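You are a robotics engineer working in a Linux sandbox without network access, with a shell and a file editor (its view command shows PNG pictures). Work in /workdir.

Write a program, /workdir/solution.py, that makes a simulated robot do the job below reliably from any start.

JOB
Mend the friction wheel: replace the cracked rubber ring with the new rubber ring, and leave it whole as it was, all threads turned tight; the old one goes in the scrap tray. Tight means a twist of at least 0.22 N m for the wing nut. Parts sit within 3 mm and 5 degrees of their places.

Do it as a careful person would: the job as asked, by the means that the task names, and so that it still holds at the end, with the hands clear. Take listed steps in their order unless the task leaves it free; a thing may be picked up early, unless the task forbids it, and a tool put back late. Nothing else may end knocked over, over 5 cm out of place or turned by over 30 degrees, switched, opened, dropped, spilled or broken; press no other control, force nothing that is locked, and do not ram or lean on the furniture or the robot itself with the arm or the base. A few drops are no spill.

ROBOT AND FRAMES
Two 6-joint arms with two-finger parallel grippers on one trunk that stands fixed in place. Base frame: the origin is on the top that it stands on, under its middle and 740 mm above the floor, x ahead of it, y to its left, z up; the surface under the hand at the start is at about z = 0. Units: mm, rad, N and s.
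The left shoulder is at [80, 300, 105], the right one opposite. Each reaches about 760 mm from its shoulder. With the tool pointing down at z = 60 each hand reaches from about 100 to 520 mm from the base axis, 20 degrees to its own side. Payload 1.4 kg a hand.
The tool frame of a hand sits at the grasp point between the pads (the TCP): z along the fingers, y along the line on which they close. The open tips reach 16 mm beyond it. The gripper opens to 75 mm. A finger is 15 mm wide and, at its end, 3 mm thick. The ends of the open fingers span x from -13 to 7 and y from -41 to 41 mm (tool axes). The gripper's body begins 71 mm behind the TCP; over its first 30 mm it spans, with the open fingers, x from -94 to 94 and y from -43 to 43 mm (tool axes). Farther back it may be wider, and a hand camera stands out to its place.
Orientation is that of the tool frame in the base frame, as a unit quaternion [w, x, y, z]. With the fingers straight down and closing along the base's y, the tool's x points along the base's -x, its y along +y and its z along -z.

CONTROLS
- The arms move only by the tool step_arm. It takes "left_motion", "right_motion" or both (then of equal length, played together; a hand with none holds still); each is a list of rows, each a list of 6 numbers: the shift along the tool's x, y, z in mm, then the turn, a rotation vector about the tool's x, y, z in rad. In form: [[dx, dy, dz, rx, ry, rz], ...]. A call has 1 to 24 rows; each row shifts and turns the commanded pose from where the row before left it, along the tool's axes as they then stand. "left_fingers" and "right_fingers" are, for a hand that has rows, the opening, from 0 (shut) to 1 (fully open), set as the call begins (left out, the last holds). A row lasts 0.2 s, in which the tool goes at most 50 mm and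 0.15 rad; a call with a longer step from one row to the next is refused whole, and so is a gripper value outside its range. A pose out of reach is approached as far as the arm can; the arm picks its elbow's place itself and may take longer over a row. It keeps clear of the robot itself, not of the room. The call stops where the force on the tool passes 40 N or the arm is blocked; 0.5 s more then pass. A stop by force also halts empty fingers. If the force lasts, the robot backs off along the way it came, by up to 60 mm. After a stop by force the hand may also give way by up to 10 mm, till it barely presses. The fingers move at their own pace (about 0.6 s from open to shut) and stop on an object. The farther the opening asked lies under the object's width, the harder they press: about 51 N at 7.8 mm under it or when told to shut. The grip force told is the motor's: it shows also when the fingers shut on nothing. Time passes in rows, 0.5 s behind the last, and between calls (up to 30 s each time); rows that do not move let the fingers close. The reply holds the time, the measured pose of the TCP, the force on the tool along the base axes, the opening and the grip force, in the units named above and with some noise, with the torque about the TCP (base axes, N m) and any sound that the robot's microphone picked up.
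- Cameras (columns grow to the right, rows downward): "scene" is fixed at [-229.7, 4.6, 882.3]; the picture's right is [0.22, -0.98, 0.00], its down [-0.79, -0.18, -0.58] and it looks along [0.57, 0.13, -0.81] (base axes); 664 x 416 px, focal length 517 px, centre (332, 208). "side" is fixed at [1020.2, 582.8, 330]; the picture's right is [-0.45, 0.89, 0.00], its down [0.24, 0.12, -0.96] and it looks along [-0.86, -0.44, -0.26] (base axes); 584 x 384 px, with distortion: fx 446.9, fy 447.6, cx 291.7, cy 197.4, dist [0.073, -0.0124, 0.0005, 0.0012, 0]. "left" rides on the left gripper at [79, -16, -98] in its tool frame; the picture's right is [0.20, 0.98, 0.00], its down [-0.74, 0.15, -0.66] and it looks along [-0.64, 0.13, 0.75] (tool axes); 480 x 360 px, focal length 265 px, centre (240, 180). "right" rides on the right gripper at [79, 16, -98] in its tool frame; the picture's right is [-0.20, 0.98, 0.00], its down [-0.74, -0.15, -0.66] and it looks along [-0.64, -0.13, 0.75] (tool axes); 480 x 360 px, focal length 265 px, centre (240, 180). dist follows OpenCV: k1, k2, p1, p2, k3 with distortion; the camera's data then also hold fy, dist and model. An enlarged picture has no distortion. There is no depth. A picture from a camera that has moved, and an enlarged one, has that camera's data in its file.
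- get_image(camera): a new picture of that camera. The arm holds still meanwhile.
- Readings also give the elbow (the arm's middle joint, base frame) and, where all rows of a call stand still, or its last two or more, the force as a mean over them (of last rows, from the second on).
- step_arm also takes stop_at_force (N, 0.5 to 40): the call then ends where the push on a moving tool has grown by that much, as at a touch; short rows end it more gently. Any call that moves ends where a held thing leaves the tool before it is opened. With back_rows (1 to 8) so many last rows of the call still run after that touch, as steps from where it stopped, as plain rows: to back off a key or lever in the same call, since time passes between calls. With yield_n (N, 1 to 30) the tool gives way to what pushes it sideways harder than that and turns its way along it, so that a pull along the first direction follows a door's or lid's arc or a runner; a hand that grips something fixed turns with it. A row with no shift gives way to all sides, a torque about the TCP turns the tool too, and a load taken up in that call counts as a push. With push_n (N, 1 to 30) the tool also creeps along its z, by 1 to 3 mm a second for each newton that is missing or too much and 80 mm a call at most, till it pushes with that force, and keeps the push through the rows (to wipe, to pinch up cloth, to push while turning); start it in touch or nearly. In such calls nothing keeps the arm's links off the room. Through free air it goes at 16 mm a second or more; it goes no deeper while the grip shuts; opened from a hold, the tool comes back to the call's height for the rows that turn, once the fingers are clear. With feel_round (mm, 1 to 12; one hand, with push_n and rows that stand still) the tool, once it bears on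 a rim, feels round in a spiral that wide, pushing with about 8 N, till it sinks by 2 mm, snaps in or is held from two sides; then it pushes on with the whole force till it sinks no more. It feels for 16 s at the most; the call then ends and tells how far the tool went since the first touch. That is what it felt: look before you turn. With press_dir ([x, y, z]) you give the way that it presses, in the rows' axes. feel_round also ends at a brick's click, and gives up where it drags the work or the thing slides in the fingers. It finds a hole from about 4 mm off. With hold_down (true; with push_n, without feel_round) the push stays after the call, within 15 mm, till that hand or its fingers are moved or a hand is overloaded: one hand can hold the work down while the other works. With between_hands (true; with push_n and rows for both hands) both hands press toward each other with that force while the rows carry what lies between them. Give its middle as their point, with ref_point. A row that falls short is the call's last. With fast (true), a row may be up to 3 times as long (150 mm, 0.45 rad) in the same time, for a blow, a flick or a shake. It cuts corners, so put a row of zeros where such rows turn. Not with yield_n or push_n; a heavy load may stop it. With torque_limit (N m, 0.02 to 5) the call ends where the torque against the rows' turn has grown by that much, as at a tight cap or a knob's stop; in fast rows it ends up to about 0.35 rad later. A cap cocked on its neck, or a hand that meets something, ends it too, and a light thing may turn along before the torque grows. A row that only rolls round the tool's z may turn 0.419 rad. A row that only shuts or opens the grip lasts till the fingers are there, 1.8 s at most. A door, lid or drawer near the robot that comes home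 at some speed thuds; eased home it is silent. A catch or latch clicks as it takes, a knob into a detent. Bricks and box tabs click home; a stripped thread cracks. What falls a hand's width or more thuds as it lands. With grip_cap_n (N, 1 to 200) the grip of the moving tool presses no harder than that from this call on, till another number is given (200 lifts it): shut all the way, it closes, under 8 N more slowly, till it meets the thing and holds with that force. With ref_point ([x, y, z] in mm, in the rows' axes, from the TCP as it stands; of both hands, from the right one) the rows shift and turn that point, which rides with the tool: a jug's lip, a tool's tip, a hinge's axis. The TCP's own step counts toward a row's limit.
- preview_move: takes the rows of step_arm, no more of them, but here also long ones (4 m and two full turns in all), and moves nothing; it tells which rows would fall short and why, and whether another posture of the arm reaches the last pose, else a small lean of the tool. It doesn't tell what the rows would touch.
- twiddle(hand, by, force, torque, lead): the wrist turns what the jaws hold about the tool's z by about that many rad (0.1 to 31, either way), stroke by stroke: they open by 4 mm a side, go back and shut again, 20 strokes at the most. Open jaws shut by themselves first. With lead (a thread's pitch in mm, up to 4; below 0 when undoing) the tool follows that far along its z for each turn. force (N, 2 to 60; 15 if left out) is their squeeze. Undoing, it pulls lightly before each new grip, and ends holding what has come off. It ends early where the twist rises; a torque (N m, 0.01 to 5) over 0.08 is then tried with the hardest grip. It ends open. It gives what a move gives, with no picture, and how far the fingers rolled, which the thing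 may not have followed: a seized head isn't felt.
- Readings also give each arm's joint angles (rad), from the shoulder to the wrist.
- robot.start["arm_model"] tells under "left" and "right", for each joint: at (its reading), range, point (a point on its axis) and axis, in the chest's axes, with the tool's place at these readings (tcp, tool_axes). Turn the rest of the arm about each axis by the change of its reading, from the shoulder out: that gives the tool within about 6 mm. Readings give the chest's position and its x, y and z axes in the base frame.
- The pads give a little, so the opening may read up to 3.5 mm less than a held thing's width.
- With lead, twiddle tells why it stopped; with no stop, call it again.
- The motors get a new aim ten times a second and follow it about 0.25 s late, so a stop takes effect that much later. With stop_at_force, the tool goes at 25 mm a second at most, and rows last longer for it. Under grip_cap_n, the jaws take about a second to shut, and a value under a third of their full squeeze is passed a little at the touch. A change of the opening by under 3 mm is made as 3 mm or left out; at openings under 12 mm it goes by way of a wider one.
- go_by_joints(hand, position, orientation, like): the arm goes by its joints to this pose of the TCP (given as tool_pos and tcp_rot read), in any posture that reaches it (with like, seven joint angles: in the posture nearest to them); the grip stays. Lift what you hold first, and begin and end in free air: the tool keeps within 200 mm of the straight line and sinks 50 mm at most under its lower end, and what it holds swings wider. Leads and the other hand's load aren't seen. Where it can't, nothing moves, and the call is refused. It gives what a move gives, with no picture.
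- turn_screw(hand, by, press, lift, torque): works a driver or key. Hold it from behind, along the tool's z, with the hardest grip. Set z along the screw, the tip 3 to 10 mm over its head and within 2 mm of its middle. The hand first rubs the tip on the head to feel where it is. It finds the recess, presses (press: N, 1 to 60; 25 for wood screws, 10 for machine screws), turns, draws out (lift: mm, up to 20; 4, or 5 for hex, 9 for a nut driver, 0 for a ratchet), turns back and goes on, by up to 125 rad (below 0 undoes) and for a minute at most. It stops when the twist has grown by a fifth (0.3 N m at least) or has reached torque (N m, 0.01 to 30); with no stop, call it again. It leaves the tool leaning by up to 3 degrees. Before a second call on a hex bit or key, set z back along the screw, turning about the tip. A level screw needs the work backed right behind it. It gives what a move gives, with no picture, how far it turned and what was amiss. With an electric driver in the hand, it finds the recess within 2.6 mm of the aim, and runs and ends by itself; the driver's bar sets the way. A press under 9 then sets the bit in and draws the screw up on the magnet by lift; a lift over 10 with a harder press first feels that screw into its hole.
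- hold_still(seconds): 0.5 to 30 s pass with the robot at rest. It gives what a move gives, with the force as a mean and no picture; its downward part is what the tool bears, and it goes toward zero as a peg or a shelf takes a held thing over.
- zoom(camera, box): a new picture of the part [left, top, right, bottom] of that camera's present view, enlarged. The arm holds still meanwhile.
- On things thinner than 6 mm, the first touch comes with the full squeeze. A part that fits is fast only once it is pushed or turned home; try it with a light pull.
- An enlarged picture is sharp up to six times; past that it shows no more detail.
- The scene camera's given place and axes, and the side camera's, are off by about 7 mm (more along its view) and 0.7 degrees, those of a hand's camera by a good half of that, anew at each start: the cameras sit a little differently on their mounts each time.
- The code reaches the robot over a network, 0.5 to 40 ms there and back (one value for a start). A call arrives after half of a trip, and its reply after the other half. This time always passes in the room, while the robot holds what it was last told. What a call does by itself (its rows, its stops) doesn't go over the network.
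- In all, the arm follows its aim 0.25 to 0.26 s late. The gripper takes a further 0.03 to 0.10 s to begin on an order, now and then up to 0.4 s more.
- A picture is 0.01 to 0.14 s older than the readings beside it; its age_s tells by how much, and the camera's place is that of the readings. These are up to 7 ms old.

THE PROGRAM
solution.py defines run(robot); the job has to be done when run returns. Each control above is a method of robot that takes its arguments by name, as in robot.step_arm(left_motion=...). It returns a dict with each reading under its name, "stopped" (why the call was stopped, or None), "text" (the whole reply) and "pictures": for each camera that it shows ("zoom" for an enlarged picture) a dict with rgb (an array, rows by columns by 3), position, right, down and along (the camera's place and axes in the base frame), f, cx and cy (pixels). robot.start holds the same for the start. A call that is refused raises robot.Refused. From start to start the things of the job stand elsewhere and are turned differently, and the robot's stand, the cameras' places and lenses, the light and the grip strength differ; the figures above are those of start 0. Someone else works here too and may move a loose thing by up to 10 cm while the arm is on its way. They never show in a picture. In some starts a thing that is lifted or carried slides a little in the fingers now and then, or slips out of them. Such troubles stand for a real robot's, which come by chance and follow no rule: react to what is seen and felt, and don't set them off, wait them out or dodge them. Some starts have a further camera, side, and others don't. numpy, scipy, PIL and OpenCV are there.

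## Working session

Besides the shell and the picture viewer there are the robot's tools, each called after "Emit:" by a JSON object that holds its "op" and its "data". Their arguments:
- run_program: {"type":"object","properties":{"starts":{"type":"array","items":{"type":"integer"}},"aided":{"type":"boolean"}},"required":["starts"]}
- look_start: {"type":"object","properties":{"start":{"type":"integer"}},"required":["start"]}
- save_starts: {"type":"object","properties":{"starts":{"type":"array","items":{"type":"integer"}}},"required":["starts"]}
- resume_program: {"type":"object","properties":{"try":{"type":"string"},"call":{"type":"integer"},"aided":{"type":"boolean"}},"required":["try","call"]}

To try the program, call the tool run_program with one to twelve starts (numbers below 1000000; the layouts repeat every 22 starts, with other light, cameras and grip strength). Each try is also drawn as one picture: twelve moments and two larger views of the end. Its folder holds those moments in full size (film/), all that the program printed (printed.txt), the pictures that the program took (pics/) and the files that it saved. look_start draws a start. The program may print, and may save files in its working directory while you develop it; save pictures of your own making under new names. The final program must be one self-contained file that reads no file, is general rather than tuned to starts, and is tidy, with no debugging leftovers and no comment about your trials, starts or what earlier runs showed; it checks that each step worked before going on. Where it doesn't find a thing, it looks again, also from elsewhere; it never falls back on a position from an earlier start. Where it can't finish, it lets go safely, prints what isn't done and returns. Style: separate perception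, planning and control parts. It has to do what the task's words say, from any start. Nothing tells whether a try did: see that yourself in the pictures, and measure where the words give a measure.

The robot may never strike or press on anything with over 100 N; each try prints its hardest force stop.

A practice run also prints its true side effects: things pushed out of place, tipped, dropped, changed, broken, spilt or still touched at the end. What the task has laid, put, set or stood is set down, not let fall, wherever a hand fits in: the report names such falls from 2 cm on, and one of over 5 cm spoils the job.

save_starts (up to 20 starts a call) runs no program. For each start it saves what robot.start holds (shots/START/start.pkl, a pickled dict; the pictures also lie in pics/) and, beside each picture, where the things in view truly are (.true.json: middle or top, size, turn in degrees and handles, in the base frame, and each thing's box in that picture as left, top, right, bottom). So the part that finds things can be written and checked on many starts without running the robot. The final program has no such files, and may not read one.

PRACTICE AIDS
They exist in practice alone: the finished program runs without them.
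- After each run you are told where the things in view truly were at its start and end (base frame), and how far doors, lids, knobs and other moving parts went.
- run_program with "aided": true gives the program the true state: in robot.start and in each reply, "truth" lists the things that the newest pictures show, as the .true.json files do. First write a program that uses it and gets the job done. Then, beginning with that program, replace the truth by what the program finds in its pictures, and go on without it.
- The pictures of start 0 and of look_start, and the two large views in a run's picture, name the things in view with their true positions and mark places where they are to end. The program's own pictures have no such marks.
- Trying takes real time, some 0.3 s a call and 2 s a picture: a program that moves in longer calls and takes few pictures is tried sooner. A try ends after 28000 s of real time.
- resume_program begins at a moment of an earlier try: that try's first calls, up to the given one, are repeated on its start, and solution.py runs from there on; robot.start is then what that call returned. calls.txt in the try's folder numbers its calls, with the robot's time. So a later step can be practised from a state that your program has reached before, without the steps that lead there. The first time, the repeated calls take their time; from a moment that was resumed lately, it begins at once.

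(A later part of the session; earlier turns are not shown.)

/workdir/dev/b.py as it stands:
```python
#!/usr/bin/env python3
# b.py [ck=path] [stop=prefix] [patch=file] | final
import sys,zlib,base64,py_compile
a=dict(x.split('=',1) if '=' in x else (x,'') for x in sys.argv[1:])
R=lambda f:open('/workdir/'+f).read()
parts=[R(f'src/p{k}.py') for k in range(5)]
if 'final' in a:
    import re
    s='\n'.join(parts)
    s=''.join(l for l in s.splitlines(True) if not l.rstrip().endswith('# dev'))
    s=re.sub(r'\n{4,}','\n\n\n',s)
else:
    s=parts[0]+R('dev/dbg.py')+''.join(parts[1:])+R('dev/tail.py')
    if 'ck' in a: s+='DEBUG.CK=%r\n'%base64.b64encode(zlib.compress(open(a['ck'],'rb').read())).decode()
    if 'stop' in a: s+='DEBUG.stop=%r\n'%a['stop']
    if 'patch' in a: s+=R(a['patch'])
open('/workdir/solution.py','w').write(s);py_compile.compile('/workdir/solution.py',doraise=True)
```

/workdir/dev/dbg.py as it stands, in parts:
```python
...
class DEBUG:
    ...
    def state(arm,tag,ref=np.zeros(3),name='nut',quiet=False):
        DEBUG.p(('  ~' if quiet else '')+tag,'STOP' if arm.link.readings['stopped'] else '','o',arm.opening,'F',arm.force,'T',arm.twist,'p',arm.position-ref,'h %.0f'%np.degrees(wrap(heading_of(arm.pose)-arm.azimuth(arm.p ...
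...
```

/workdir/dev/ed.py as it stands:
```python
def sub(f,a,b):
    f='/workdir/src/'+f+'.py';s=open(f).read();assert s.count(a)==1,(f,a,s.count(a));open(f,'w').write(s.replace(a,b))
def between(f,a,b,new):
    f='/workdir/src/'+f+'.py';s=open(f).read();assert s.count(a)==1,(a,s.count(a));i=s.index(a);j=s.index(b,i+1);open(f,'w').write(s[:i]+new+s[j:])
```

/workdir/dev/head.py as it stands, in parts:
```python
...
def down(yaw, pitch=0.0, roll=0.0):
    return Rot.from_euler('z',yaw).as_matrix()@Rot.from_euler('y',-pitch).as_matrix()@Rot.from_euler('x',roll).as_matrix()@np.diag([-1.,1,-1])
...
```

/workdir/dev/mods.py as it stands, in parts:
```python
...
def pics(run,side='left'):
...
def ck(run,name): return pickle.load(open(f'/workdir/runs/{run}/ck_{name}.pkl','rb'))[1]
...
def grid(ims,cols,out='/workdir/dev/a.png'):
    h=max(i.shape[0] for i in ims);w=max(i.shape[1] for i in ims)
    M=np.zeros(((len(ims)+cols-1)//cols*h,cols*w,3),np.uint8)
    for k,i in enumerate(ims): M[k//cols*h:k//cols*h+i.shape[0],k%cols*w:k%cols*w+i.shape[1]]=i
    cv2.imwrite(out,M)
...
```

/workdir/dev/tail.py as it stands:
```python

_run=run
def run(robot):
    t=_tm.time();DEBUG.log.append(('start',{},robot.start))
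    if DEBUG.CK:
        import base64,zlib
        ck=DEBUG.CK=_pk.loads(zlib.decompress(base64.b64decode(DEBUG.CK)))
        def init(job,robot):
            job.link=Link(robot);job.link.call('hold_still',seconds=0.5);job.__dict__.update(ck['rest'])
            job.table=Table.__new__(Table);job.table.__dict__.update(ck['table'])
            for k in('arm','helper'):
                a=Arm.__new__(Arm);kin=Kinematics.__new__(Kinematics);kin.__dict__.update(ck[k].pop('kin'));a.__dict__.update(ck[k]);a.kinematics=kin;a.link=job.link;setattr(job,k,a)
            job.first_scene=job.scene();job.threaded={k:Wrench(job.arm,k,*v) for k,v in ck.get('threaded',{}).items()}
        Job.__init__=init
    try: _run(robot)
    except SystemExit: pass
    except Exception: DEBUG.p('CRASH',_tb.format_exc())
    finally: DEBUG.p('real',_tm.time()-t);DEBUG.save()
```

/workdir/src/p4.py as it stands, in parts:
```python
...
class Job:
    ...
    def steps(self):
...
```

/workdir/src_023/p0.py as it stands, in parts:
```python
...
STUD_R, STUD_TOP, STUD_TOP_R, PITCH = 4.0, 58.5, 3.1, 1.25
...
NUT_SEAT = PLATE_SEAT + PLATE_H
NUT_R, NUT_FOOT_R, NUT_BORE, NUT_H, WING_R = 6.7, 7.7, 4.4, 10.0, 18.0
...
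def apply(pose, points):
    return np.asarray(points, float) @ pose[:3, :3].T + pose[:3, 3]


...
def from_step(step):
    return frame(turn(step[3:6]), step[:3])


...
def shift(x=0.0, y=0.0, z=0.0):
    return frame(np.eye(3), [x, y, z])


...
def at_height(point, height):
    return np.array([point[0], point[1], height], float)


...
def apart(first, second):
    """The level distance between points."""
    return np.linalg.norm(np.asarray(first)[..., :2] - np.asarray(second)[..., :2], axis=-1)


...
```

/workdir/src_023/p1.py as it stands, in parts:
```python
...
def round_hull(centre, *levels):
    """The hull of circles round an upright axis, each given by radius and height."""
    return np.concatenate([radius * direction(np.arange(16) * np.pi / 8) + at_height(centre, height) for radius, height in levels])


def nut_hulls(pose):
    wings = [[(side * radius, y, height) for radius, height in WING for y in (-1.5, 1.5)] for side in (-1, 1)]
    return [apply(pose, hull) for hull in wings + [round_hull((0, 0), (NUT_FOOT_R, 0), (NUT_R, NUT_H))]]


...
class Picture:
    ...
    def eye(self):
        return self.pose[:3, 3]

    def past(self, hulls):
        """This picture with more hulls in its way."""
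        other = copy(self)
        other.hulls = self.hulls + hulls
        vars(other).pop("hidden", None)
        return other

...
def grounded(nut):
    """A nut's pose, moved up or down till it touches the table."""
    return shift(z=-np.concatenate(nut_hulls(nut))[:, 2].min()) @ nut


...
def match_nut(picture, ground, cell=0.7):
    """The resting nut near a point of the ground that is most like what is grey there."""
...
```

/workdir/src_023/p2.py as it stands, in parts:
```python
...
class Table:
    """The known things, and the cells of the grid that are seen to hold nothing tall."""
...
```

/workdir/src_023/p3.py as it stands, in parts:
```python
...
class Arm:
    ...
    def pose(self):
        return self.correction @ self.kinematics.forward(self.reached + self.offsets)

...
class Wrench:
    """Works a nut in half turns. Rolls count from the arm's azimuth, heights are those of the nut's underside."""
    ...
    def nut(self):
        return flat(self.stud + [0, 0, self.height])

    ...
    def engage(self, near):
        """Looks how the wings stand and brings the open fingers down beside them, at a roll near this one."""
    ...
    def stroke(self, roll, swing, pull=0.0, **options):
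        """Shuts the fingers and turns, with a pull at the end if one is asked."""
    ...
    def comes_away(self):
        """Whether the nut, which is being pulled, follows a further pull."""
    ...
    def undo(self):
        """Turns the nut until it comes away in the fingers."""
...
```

```bash
cd /workdir; F='s/\(\[[0-9]+, -?[0-9]+, 59\], -(135|45).0, 0\),? ?//g'; n=$(grep -n "TEXT" runs/026_start8/out.txt | head -1 | cut -d: -f1); sed -n "$((n-8)),$((n+4))p" runs/026_start8/out.txt | sed -E "$F" | cut -c1-200; echo; grep -B2 "didn't meet" runs/026_start8/out.txt | sed -E "$F" | cut -c1-170;  for s in 21 3; do echo "== $s"; n=$(grep -n DROP runs/026_start$s/out.txt | tail -1 | cut -d: -f1); sed -n "$n,$((n+22))p" runs/026_start$s/out.txt | sed -E "$F"| cut -c1-170; done; echo == 13;  n=$(grep -n DROP runs/026_start13/out.txt | tail -2 | head -1| cut -d: -f1); sed -n "$n,$((n+22))p" runs/026_start13/out.txt | sed -E "$F"| cut -c1-170
```

```text
[155 244s] DROP nut 1 r 73
[156 245s] SLIP nut 1 [420.2 267.2  85.8] yaw -16 tilt 0.2 
[156 245s] MISSED the nut 1 slipped out of the fingers
[159 246s] search nut 1 0.28 0.72 [376.7 198.4  56.7] yaw 50 tilt 99.0 [([464, 357, 6], 144.0, 119)]
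[181 268s] stray 0.35 [ 0. -0.] gap -0.0  o 47.8 F [-0.2  0.2  5.7] T -0.01 p [388.4 188.4  64.5] h -21 
[184 272s] MISSED the fingers didn't meet the nut 1
[190 277s] search nut 1 0.22 0.75 [446.1 147.5  56.7] yaw -105 tilt 99.0 [([464, 357, 6], 144.0, 119)]
[211 298s] stray 0.42 [-0. -0.] gap 0.0  o 47.8 F [-1.7  0.1  5.9] T 0.07 p [429.4 152.3  65.6] h 7 
[213 300s] TEXT ['stops so far: 1, the hardest at 40 N', 'stopped in row 1 (left hand): the force on the tool passed its limit at 40 N (the readings are from after the stop); the commanded pose is now
[214 301s] TEXT ['stops so far: 1, the hardest at 40 N'] 48.2
[214 301s] MISSED the fingers didn't meet the nut 1
[215 303s] TEXT ['stops so far: 1, the hardest at 40 N'] 48.2
[216 305s] TEXT ['stops so far: 1, the hardest at 40 N'] 75.0

[159 246s] search nut 1 0.28 0.72 [376.7 198.4  56.7] yaw 50 tilt 99.0 [([464, 357, 6], 144.0, 119)]
[181 268s] stray 0.35 [ 0. -0.] gap -0.0  o 47.8 F [-0.2  0.2  5.7] T -0.01 p [388.4 188.4  64.5] h -21 
[184 272s] MISSED the fingers didn't meet the nut 1
--
[213 300s] TEXT ['stops so far: 1, the hardest at 40 N', 'stopped in row 1 (left hand): the force on the tool passed its limit at 40 N (the readings are from after the st
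[214 301s] TEXT ['stops so far: 1, the hardest at 40 N'] 48.2
[214 301s] MISSED the fingers didn't meet the nut 1
--
[400 524s] TEXT ['stops so far: 1, the hardest at 40 N'] 2.0
[401 525s] TEXT ['stops so far: 1, the hardest at 40 N'] 47.1
[401 525s] MISSED the fingers didn't meet the nut 1
== 21
[619 770s] DROP nut 1 r 66
[620 772s] SLIP nut 1 [318.1 -93.6  83.6] yaw 83 tilt 0.3 
[620 772s] MISSED the nut 1 slipped out of the fingers
[623 774s] search nut 1 0.54 0.73 [248.  -54.2   0. ] yaw 60 tilt 0.0 [([245, -50, 13], 77.0, 37), ]
[642 795s] stray 0.69 [ 1.4 -0. ] gap 5.7  o 47.8 F [-0.6 -1.   7.5] T 0.0 p [249.8 -53.7  21.7] h -83 ([245, -50, 13], 77.0, 37)
[645 804s] MISSED the fingers didn't meet the nut 1
[649 809s] search nut 1 0.29 0.59 [186.3  -9.1   0. ] yaw 150 tilt 0.0 [([95, -84, 10], 0.0, 0), ]
[654 815s] search nut 1 0.22 0.66 [186.5  -4.    0. ] yaw 150 tilt 0.0 [([95, -84, 10], 0.0, 0), ]
[676 839s] stray 0.53 [ 0. -0.] gap 7.2  o 32.3 F [-0.5 -0.9  7.6] T 0.01 p [186.1  -3.4  23.2] h -97 ([95, -84, 10], 0.0, 0)
[696 863s] stray 0.61 [ 0. -0.] gap 8.4  o 32.3 F [-1.2  0.8  8.8] T 0.0 p [186.5  -3.3  24.4] h 83 ([95, -84, 10], 0.0, 0)
[715 886s] stray 0.54 [-0. -0.] gap 8.5  o 32.3 F [0.  1.2 5.3] T 0.0 p [185.7  -3.1  25.6] h -97 ([95, -84, 10], 0.0, 0)
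[735 910s] stray 0.65 [ 9.8 -3.5] gap 7.6  o 32.3 F [ 0.2 -1.   6.6] T 0.01 p [197.2  -7.8  24.7] h 85 ([95, -84, 10], 0.0, 0)
[735 910s] MISSED the fingers don't get at nut 1
[739 915s] search nut 1 0.70 0.66 [44.3 13.6  8.2] yaw -95 tilt 99.0 [([95, -84, 10], 0.0, 0), ]
[740 920s] TEXT ["right hand out of reach, approached as far as the arm can: row 9 (row 9: the arm would meet the robot's body; short by 10.0 mm and 0.087 rad)"] 47.9
[740 920s] MISSED the arm was held up: out of reach
[740 920s] FAILED the arm was held up: out of reach
[746 932s] real 1142.3259665966034
== 3
[136 237s] DROP nut 1 r 47
[137 238s] SLIP nut 1 [358.4 245.4  84. ] yaw 26 tilt 0.3 
[137 238s] MISSED the nut 1 slipped out of the fingers
[140 242s] wings 165.0 None 
[142 243s] wings 174.0 None 
[146 246s] search nut 1 0.85 0.88 [348.8 287.6   8.2] yaw 10 tilt 99.0 [([349, 277, 7], -158.0, 99)]
[156 262s] stray 0.30 [-0.  0.] gap 44.3  o 47.7 F [-0.8  1.1  7.6] T 0.01 p [351.9 271.8  60.3] h 106 ([349, 277, 7], -158.0, 99)
[180 284s] stray 0.19 [-0.  0.] gap -inf  o 48.2 F [-1.   9.7 17. ] T -0.07 p [351.2 277.8  27.5] h 105 ([349, 277, 7], -158.0, 99)
[190 300s] stray 0.67 [-2.1 -1.2] gap 42.4  o 47.7 F [-1.2  0.4  8.7] T 0.01 p [350.1 272.5  59.5] h -75 ([349, 277, 7], -158.0, 99)
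[200 312s] stray 0.77 [-1. -3.] gap 43.2  o 47.7 F [-0.4  2.4  8.8] T -0.01 p [349.9 271.8  59.8] h -75 ([349, 277, 7], -158.0, 99)
[200 312s] MISSED the fingers don't get at nut 1
[204 317s] search nut 1 0.79 0.85 [345.9 287.7   8.2] yaw 15 tilt 99.0 [([349, 277, 7], -158.0, 99)]
[211 330s] stray 0.41 [-0.  0.] gap 43.7  o 48.0 F [1.1 1.2 7.5] T -0.01 p [349.9 271.8  59.7] h 111 ([349, 277, 7], -158.0, 99)
[233 350s] FAILED the left arm can't reach [362. 247.   3.]
[240 364s] real 522.4554796218872
== 13
[243 357s] DROP nut 1 r 46
[244 358s] SLIP nut 1 [354.  158.7  84.2] yaw 11 tilt 0.3 
[244 358s] MISSED the nut 1 slipped out of the fingers
[247 362s] wings 150.0 None 
[249 363s] wings 159.0 None 
[253 365s] search nut 1 0.33 0.81 [367.1 202.2   8.2] yaw -30 tilt 99.0 [([359, 212, 6], -176.0, 119)]
[260 379s] stray 0.02 [-0.  0.] gap 46.1  o 48.0 F [-1.6  0.7  4.1] T -0.01 p [360.2 189.   62.1] h 80 ([359, 212, 6], -176.0, 119)
[271 393s] stray 0.79 [-6.5  3.8] gap 46.8  o 31.9 F [0.7 0.2 8.1] T -0.05 p [356.5 198.6  62.8] h -11 ([359, 212, 6], -176.0, 119)
[282 406s] stray 0.83 [-7.2  5.9] gap 43.9  o 31.9 F [-3.4  2.2  9.7] T -0.1 p [353.6 202.8  60.5] h -12 ([359, 212, 6], -176.0, 119)
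[293 418s] stray 0.80 [-7.   4.5] gap 44.0  o 31.9 F [-0.2  0.8  4.9] T -0.04 p [354.8 200.4  61.1] h -11 ([359, 212, 6], -176.0, 119)
[293 418s] MISSED the fingers don't get at nut 1
[297 421s] search nut 1 0.40 0.79 [359.2 205.3  11. ] yaw -5 tilt 119.0 [([359, 212, 6], -176.0, 119)]
[305 435s] stray 0.05 [-0.  0.] gap 43.1  o 48.0 F [-0.2  1.9  7.5] T 0.05 p [358.2 192.1  59.1] h 105 ([359, 212, 6], -176.0, 119)
[329 458s] stray 0.01 [-0.  0.] gap -inf  o 48.4 F [ 2.1  7.8 12.6] T 0.04 p [362.8 194.2  23.3] h 107 ([357, 214, 7], -174.0, 99)
[339 472s] stray 0.89 [-3.   4.8] gap 43.8  o 31.9 F [ 2.3 -0.7  8.8] T -0.01 p [356.5 202.8  59.8] h 13 ([357, 214, 7], -174.0, 99)
[349 486s] stray 0.77 [-1.9  4.5] gap 38.7  o 47.7 F [-1.2 -0.6  8.3] T 0.04 p [356.7 198.7  55.8] h -76 ([357, 214, 7], -174.0, 99)
[349 486s] MISSED the fingers don't get at nut 1
[353 490s] search nut 1 0.77 0.85 [354.2 212.5   8.2] yaw 5 tilt 99.0 [([357, 214, 7], -174.0, 99)]
[376 516s] stray 0.24 [-0.  0.] gap -1.9  o 48.2 F [-0.9  1.7  8.8] T -0.06 p [355.  196.5  14.1] h 114 ([357, 214, 7], -174.0, 99)
[379 521s] stray up  o 34.1 F [-0.1  0.  -0.8] T 0.02 p [356.6 196.9  87.7] h 114 ([359, 213, 80], -174.0, 99)
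[388 531s] set down nut 1 gap 1.3  o 34.1 F [-1.3  1.1  5.5] T -0.02 p [228.5  26.2  16.8] h 77 ([237, 38, 7], 110.0, 99)
[393 537s] search nut 1 0.87 0.89 [244.2  29.5   8.2] yaw -70 tilt 99.0 [([237, 38, 7], 110.0, 99)]
[412 560s] stray 0.91 [0.5 1.4] gap 5.2  o 47.7 F [-3.   1.3  5.6] T -0.07 p [227.8  24.5  21.2] h -102 ([237, 38, 7], 110.0, 99)
```

```bash
cd /workdir; cat > dev/t_y.py <<'EOF'
import re,glob,numpy as np
rows=[]
for f in sorted(glob.glob('/workdir/runs/02[236]_*/out.txt')):
    for l in open(f):
        m=re.match(r'\[(\d+) \d+s\] search nut \d (\S+) (\S+) \[([^]]*)\] yaw (\S+) tilt (\S+) (.*)',l)
        if not m: continue
        p=np.array(m[4].split(),float);T=eval(m[7])
        T=[t for t in T if not(t[0][2]==59 and t[1] in(-135,-45))]
        if not T: d=999;t=None
        else: t=min(T,key=lambda t:np.linalg.norm(np.array(t[0][:2])-p[:2]));d=np.linalg.norm(np.array(t[0][:2])-p[:2])
        rows.append((d<25,float(m[2]),float(m[3]),f.split('/')[-2],m[1],float(m[6]),t and t[2],round(d),p[2]))
print(len(rows))
for r in sorted(rows):
    if not r[0] or r[1]<0.45 or r[2]<0.76 or abs(r[5]-r[6])>25: print(r)
EOF
python dev/t_y.py
```

```text
145
(np.False_, 0.22, 0.66, '026_start21', '654', 0.0, 0, 122, np.float64(0.0))
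(np.False_, 0.22, 0.75, '026_start8', '190', 99.0, 119, 210, np.float64(56.7))
(np.False_, 0.28, 0.72, '026_start8', '159', 99.0, 119, 181, np.float64(56.7))
(np.False_, 0.29, 0.59, '026_start21', '649', 0.0, 0, 118, np.float64(0.0))
(np.False_, 0.37, 0.47, '026_start8', '218', 119.0, 119, 227, np.float64(59.5))
(np.False_, 0.7, 0.66, '026_start21', '739', 99.0, 0, 110, np.float64(8.2))
(np.True_, 0.22, 0.58, '026_start11', '392', 0.0, 180, 5, np.float64(0.0))
(np.True_, 0.26, 0.74, '023_start29', '159', 0.0, 0, 4, np.float64(0.0))
(np.True_, 0.29, 0.81, '026_start8', '223', 119.0, 119, 9, np.float64(11.0))
(np.True_, 0.32, 0.76, '023_start29', '120', 0.0, 0, 6, np.float64(0.0))
(np.True_, 0.33, 0.81, '026_start13', '253', 99.0, 119, 13, np.float64(8.2))
(np.True_, 0.34, 0.8, '026_start13', '429', 0.0, 0, 12, np.float64(0.0))
(np.True_, 0.37, 0.8, '026_start20', '140', 0.0, 0, 3, np.float64(0.0))
(np.True_, 0.4, 0.79, '026_start13', '297', 119.0, 119, 7, np.float64(11.0))
(np.True_, 0.41, 0.75, '026_start13', '113', 0.0, 0, 12, np.float64(48.5))
(np.True_, 0.42, 0.73, '022_start34', '431', 0.0, 0, 3, np.float64(0.0))
(np.True_, 0.43, 0.83, '026_start11', '682', 0.0, 0, 4, np.float64(0.0))
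(np.True_, 0.44, 0.82, '026_start20', '214', 0.0, 0, 5, np.float64(0.0))
(np.True_, 0.44, 0.84, '026_start21', '317', 0.0, 0, 8, np.float64(48.5))
(np.True_, 0.45, 0.61, '026_start13', '108', 0.0, 0, 12, np.float64(48.5))
(np.True_, 0.45, 0.72, '026_start8', '405', 0.0, 0, 3, np.float64(0.0))
(np.True_, 0.46, 0.7, '023_start24', '403', 0.0, 0, 3, np.float64(48.5))
(np.True_, 0.48, 0.75, '026_start11', '165', 0.0, 0, 3, np.float64(0.0))
(np.True_, 0.49, 0.69, '026_start11', '224', 0.0, 0, 4, np.float64(48.5))
(np.True_, 0.52, 0.72, '026_start11', '107', 0.0, 0, 3, np.float64(48.5))
(np.True_, 0.53, 0.73, '026_start21', '106', 0.0, 0, 5, np.float64(48.5))
(np.True_, 0.54, 0.66, '026_start13', '534', 0.0, 180, 16, np.float64(0.0))
(np.True_, 0.54, 0.66, '026_start13', '577', 0.0, 180, 15, np.float64(0.0))
(np.True_, 0.54, 0.73, '026_start21', '623', 0.0, 37, 5, np.float64(0.0))
(np.True_, 0.62, 0.63, '026_start13', '488', 0.0, 180, 12, np.float64(0.0))
(np.True_, 0.63, 0.62, '026_start11', '395', 0.0, 180, 5, np.float64(0.0))
(np.True_, 0.69, 0.72, '023_start34', '248', 0.0, 42, 0, np.float64(0.0))
(np.True_, 0.71, 0.71, '023_start34', '206', 0.0, 44, 1, np.float64(0.0))
(np.True_, 0.75, 0.6, '026_start11', '387', 0.0, 180, 2, np.float64(0.0))
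```

```bash
cd /workdir; cat > dev/xs.py <<'EOF'
def _steps(job):
    def t():
        arm=job.arm;name='nut 1'
        w=Wrench(arm,name,job.studs[name],STUD_TOP-2)
        arm.commanded=arm.reached
        w.engage(0.3)
        w.stroke(w.roll,0.14,pull=16)
        DEBUG.p('away',w.comes_away(),DEBUG.nut(arm))
        w.stroke(w.roll+0.5,0.14,torque_limit=0.22)
        w.stroke(w.roll-1.2,0.14,torque_limit=0.22)
        w.stroke(-np.pi/2,0.14,torque_limit=0.22)
        w.undo()
        DEBUG.state(arm,'off')
    return [('t',t)]
Job.steps=_steps
_b=DEBUG.begin
def _bb(job,steps):
    DEBUG.link=job.link;return job.steps()
DEBUG.begin=staticmethod(_bb)
Job.let_go=lambda job:None
EOF
python dev/b.py ck=runs/026_start2/ck_10.pkl patch=dev/xs.py
```

```text
(no output)
```

Emit:
{"op": "resume_program", "data": {"try": "026_start2", "call": 99, "aided": true}}

```text
start 2: the program ran to its end; ended at 237 s after 27 calls; force stops 0; side effects: fw nut2 is still touched; picture: runs/027_start2/film.png
truly, at the start (base frame, mm): new rubber ring middle [147.0, -128.0, 8.0], turned -113.0 degrees; clamp plate middle [297.0, 127.0, 56.0], turned -135.0 degrees; wing nut middle [265.0, 95.0, 59.0], turned -135.0 degrees; wing nut middle [340.0, 116.0, 59.0], turned -135.0 degrees; wing nut middle [285.0, 171.0, 59.0], turned -135.0 degrees; cracked rubber ring middle [297.0, 127.0, 38.0], turned -135.0 degrees; scrap top [492.0, 270.0, 4.0], turned -167.0 degrees; scrap tray middle [492.0, 270.0, 15.0], turned -167.0 degrees; leaflet middle [551.0, -69.0, 133.0], turned -135.0 degrees
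truly, at the end (base frame, mm): new rubber ring middle [147.0, -128.0, 8.0], turned -113.0 degrees; clamp plate middle [297.0, 127.0, 56.0], turned -135.0 degrees; wing nut middle [265.0, 95.0, 59.0], turned -135.0 degrees; wing nut middle [340.0, 116.0, 59.0], turned -135.0 degrees; wing nut middle [286.0, 171.0, 94.0], turned 83.0 degrees; cracked rubber ring middle [297.0, 127.0, 38.0], turned -135.0 degrees; scrap top [492.0, 270.0, 4.0], turned -167.0 degrees; scrap tray middle [492.0, 270.0, 15.0], turned -167.0 degrees; leaflet middle [551.0, -69.0, 133.0], turned -135.0 degrees
```

```bash
cd /workdir; cut -c1-200 runs/027_start2/out.txt
```

```text
[2 199s] ===== t (ck 1)
[5 202s] wings 141.0 55.1757392141256 ([285, 171, 66], -36.0, 0)
[7 204s] wings 138.0 56.70303803912216 ([285, 171, 66], -36.0, 0)
[11 209s]   ~stroke 56.5  o 15.4 F [-2.6  1.5 -1.5] T -0.01 p [ 0.1 -1.1 11.2] h -12 ([287, 170, 78], -36.0, 0)
[12 210s] away True ([286, 170, 90], -36.0, 0)
[13 212s]   ~stroke 56.5 STOP o 15.4 F [ 0.   0.3 -1.1] T 0.02 p [-0.4 -0.4 -0.3] h 11 ([285, 171, 66], -19.0, 0)
[14 215s]   ~stroke 56.6  o 15.4 F [ 1.2  0.7 -3.6] T 0.04 p [-0.2 -0.5 -0.5] h -57 ([285, 171, 66], -86.0, 0)
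[15 217s]   ~stroke 56.3  o 15.4 F [ 0.7 -1.8 -0.9] T 0.1 p [ 0.1 -0.5 -0.6] h -89 ([285, 171, 66], -118.0, 0)
[19 222s] wings 63.0 54.75590832121432 ([285, 171, 66], -118.0, 0)
[21 225s] wings 59.99999999999999 56.25154145207159 ([285, 171, 66], -118.0, 0)
[26 236s]   ~stroke 56.2  o 15.4 F [ 0.2 -0.4 -0.6] T -0.03 p [-0.4 -0.1 12.6] h 110 ([286, 172, 79], 83.0, 1)
[27 237s] off  o 15.4 F [ 0.3 -0.2 -1.1] T -0.04 p [286.3 172.4  99.9] h 110 ([286, 171, 94], 83.0, 1)
[27 237s] real 47.73528027534485
```

```bash
cd /workdir; F='s/\(\[[0-9]+, -?[0-9]+, 59\], -(135|45).0, 0\),? ?//g'; n=$(grep -n "DROP nut 1 r 88" runs/026_start11/out.txt | cut -d: -f1); sed -n "$n,$((n+26))p" runs/026_start11/out.txt | sed -E "$F"| cut -c1-150; cat > dev/t_x.py <<'EOF'
exec(open('/workdir/dev/mods.py').read())
ims=[]
for run,ids in (('026_start11',(387,392,395,682)),('026_start13',(488,534,577,429)),('026_start21',(623,649,739,106))):
    P=[p for p in pics(run,) if p.index in ids]
    ims+=[cv2.resize(p.rgb[...,::-1],(400,300)) for p in P]
grid(ims,4)
EOF
python dev/t_x.py
```

```text
[383 512s] DROP nut 1 r 88
[384 513s] SLIP nut 1 [325.1 248.1  82.8] yaw -60 tilt 0.2 ([321, 277, 10], 104.0, 180)
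[384 513s] MISSED the nut 1 slipped out of the fingers
[387 516s] search nut 1 0.75 0.60 [323.  276.1   0. ] yaw 135 tilt 0.0 [([321, 277, 10], 104.0, 180)]
[392 522s] search nut 1 0.22 0.58 [322.  272.2   0. ] yaw 110 tilt 0.0 [([321, 277, 10], 104.0, 180)]
[395 526s] search nut 1 0.63 0.62 [323.4 272.9   0. ] yaw 125 tilt 0.0 [([321, 277, 10], 104.0, 180)]
[411 545s] stray 0.67 [-0.7 -2.1] gap 17.4  o 32.1 F [0.6 1.4 6.3] T 0.01 p [322.7 270.6  33.4] h -49 ([321, 277, 10], 104.0, 180)
[432 565s] stray 0.61 [ 0. -0.] gap -0.8  o 32.1 F [-0.8 -0.7 10.6] T -0.06 p [323.  274.2  16.3] h -49 ([321, 277, 10], 104.0, 180)
[435 569s] stray up  o 14.3 F [ 0.5 -0.6 -0.1] T 0.02 p [321.2 272.9  87.4] h -49 ([321, 278, 81], 105.0, 177)
[445 579s] set down nut 1 gap 0.6  o 14.3 F [-0.2  0.   6. ] T 0.0 p [424.  254.7  17.8] h 0 ([424, 259, 10], 153.0, 177)
[449 585s] locate nut 1 [425.9 256.7   3.5] yaw 165 tilt 0.0 ([423, 258, 10], 153.0, 180)
[449 585s] RECOVERED
[449 585s] ===== drop 5 (ck 5)
[452 589s] locate nut 1 [425.2 256.3   4.2] yaw 165 tilt 0.0 ([423, 258, 10], 153.0, 180)
[454 590s] close [423.6 255.2   6.2] yaw 162 tilt 0.0 ([423, 258, 10], 153.0, 180)
[464 601s] DROP nut 1 r 55
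[465 602s] SLIP nut 1 [341.3 215.6  84.6] yaw -61 tilt 0.3 
[465 602s] MISSED the nut 1 slipped out of the fingers
[468 605s] search nut 1 0.90 0.80 [325.3 283.1  11. ] yaw 170 tilt 119.0 [([329, 291, 7], 178.0, 99)]
[488 628s] stray 0.82 [-0.2 -4.1] gap 13.9  o 47.9 F [-0.5  2.   8.5] T 0.04 p [327.9 293.   29.9] h 82 ([329, 291, 7], 178.0, 99)
[509 653s] stray 0.79 [ 1.6 -4.1] gap 14.6  o 47.8 F [-0.9 -1.3  6.8] T -0.03 p [329.7 292.3  30.6] h -98 ([329, 291, 7], 178.0, 99)
[531 675s] stray 0.83 [ 0.7 -2. ] gap 0.1  o 32.0 F [ 0.5 -0.7  7.9] T -0.01 p [326.6 288.1  16.1] h -7 ([329, 291, 7], 178.0, 99)
[534 684s] stray up  o 12.4 F [-0.4  0.2 -1. ] T 0.02 p [327.3 288.2  87.7] h -7 ([332, 295, 78], 171.0, 92)
[544 694s] set down nut 1 gap 1.4  o 12.4 F [0.7 0.  8.9] T -0.01 p [355.6 431.1  18.2] h 14 ([356, 438, 8], -142.0, 93)
[548 700s] locate nut 1 None ([352, 439, 7], -136.0, 99)
[551 705s] locate nut 1 None ([352, 439, 7], -136.0, 99)
[555 709s] search nut 1 1.04 0.84 [358.9 429.4   8.2] yaw -135 tilt 99.0 [([352, 439, 7], -136.0, 99)]
```

View /workdir/dev/a.png

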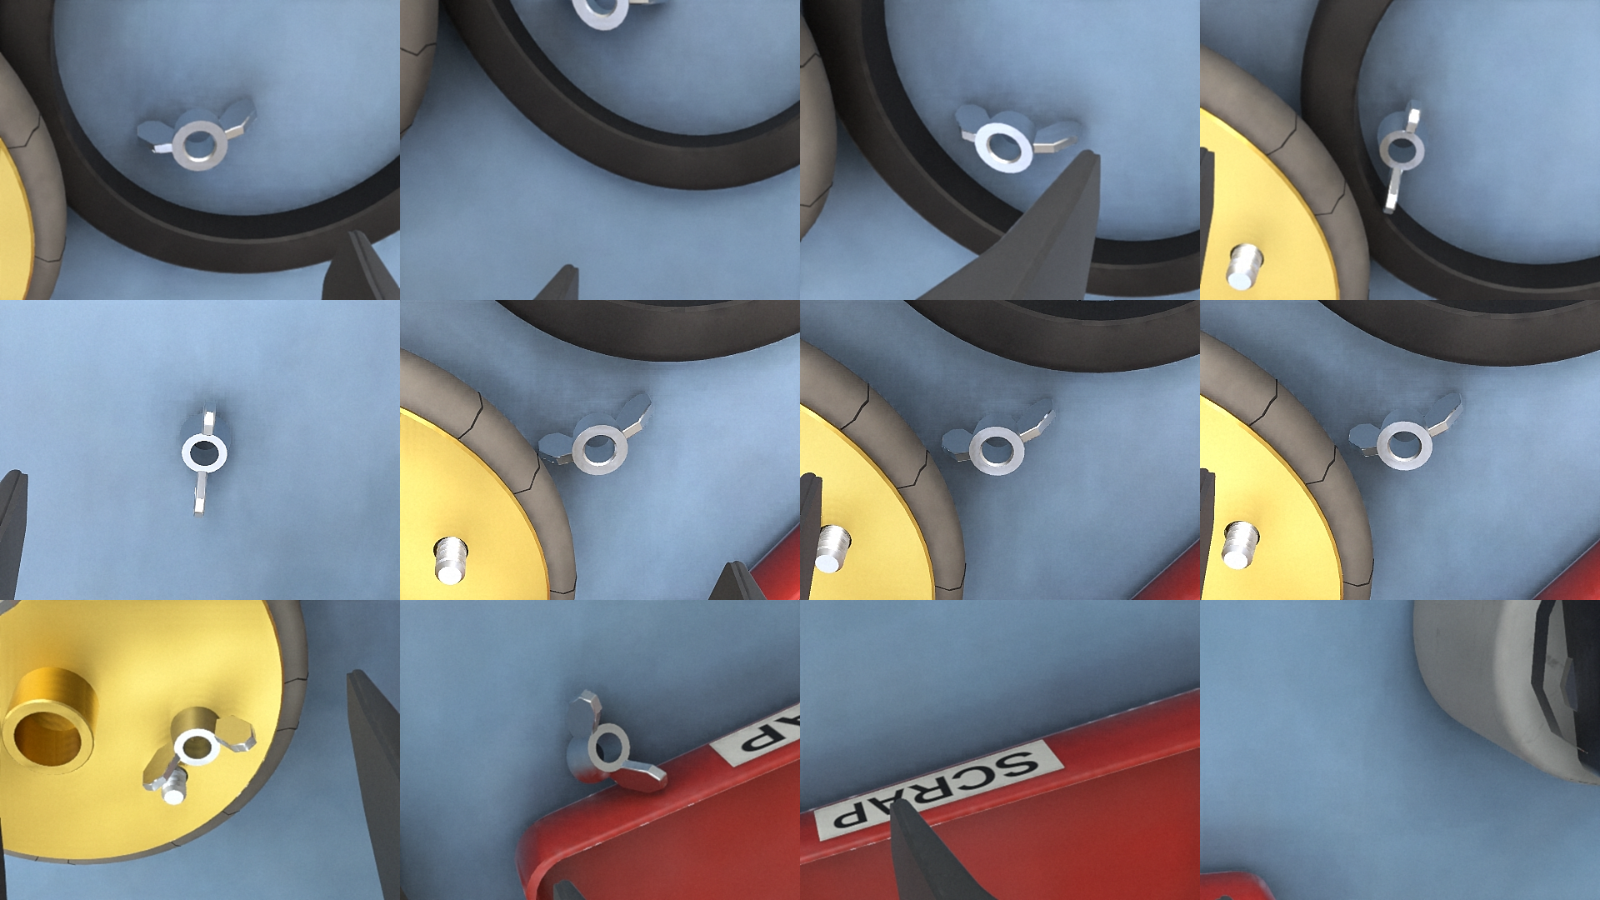

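```bash
cd /workdir; python - <<'EOF'
exec(open('/workdir/dev/ed.py').read())
# perception: upside-down rest
between('p1','# A nut comes to rest upright','def match_nut(','''# A nut comes to rest upright, on its flank, on the tips of its wings, or upside down.
NUT_RESTS = [grounded(from_step([0, 0, 0, tilt, 0, 0]) @ shift(z=-NUT_H)) for tilt in np.radians([0, 99, 119, 180])]


def nut_image(pose, eye, cell):
    """Where on the ground a nut looks grey from an eye; a standing one does so only with the faces that look up."""
    size, hulls, shades = int(35 / cell), nut_hulls(pose), [1, 1, 1]
    if abs(pose[2, 2]) > 0.99:
        outer, height, edge = (NUT_R, NUT_H, slice(0, 8)) if pose[2, 2] > 0 else (NUT_FOOT_R, 0, slice(8, None))
        face, bore = (apply(pose, round_hull((0, 0), (radius, height))) for radius in (outer, NUT_BORE))
        hulls, shades = hulls + [face, bore, hulls[0][edge], hulls[1][edge]], [0.25, 0.25, 0.25, 1, 0.25, 1, 1]
    image = np.zeros((2 * size + 1, 2 * size + 1), np.float32)
    for hull, shade in zip(hulls, shades):
        ground = hull + (hull - eye) * hull[:, 2:] / (eye[2] - hull[:, 2:])
        cv2.fillConvexPoly(image, cv2.convexHull((ground[:, 1::-1] / cell + size).round().astype(np.int32)), shade)
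    return image


''')
EOF
cat > dev/t_z.py <<'EOF'
exec(open('/workdir/dev/mods.py').read())
import re
out=[]
for d in sorted(glob.glob('/workdir/runs/02[36]_*')):
    run=d.split('/')[-1];P={p.index:p for p in pics(run)}
    cks=sorted(glob.glob(d+'/ck_*.pkl'),key=os.path.getmtime);ck=pickle.load(open(cks[-1],'rb'));T_=Table.__new__(Table);T_.__dict__.update(ck['table'])
    for l in open(d+'/out.txt'):
        m=re.match(r'\[(\d+) \d+s\] search (nut \d) (\S+) (\S+) \[([^]]*)\] yaw (\S+) tilt (\S+) (.*)',l)
        if not m or run.startswith('023'): continue
        p=np.array(m[5].split(),float);T=eval(m[8])
        T=[t for t in T if not(t[0][2]==59 and t[1] in(-135,-45))]
        t=min(T,key=lambda t:np.linalg.norm(np.array(t[0][:2])-p[:2]))
        if apart(t[0],p)>25 or 90<t[2]<130 and len(out)%3: out.append(0);continue
        g=at_height((p+np.array(t[0]))/2,NUT_SEAT if p[2]>40 else 0)
        pic=P[int(m[1])].past(T_.hulls(m[2],g[2]))
        all_=list(NUT_RESTS);sc=[]
        for r in all_:
            NUT_RESTS[:]=[r];sc.append(match_nut(pic,g).score)
        NUT_RESTS[:]=all_
        out.append(0)
        k=int(np.argmax(sc));ok=abs([0,99,119,180][k]-t[2])<25
        if not ok or t[2]==180 or (k==0 and sc[0]-sc[3]<0.06): print(run,m[1],t[2],np.round(sc,2),'' if ok else 'WRONG')
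print(len(out))
EOF
time python dev/t_z.py
```

```text
026_start11 387 180 [0.6  0.58 0.59 0.76] 
026_start11 392 180 [0.57 0.51 0.49 0.57] 
026_start11 395 180 [0.61 0.57 0.6  0.75] 
026_start13 108 0 [0.61 0.52 0.56 0.64] WRONG
026_start13 488 180 [0.63 0.6  0.62 0.77] 
026_start13 534 180 [0.67 0.59 0.62 0.76] 
026_start13 577 180 [0.67 0.6  0.61 0.77] 
026_start21 623 37 [0.73 0.63 0.63 0.68] WRONG
82
real	2m57.844s
user	2m55.473s
sys	0m2.455s
```

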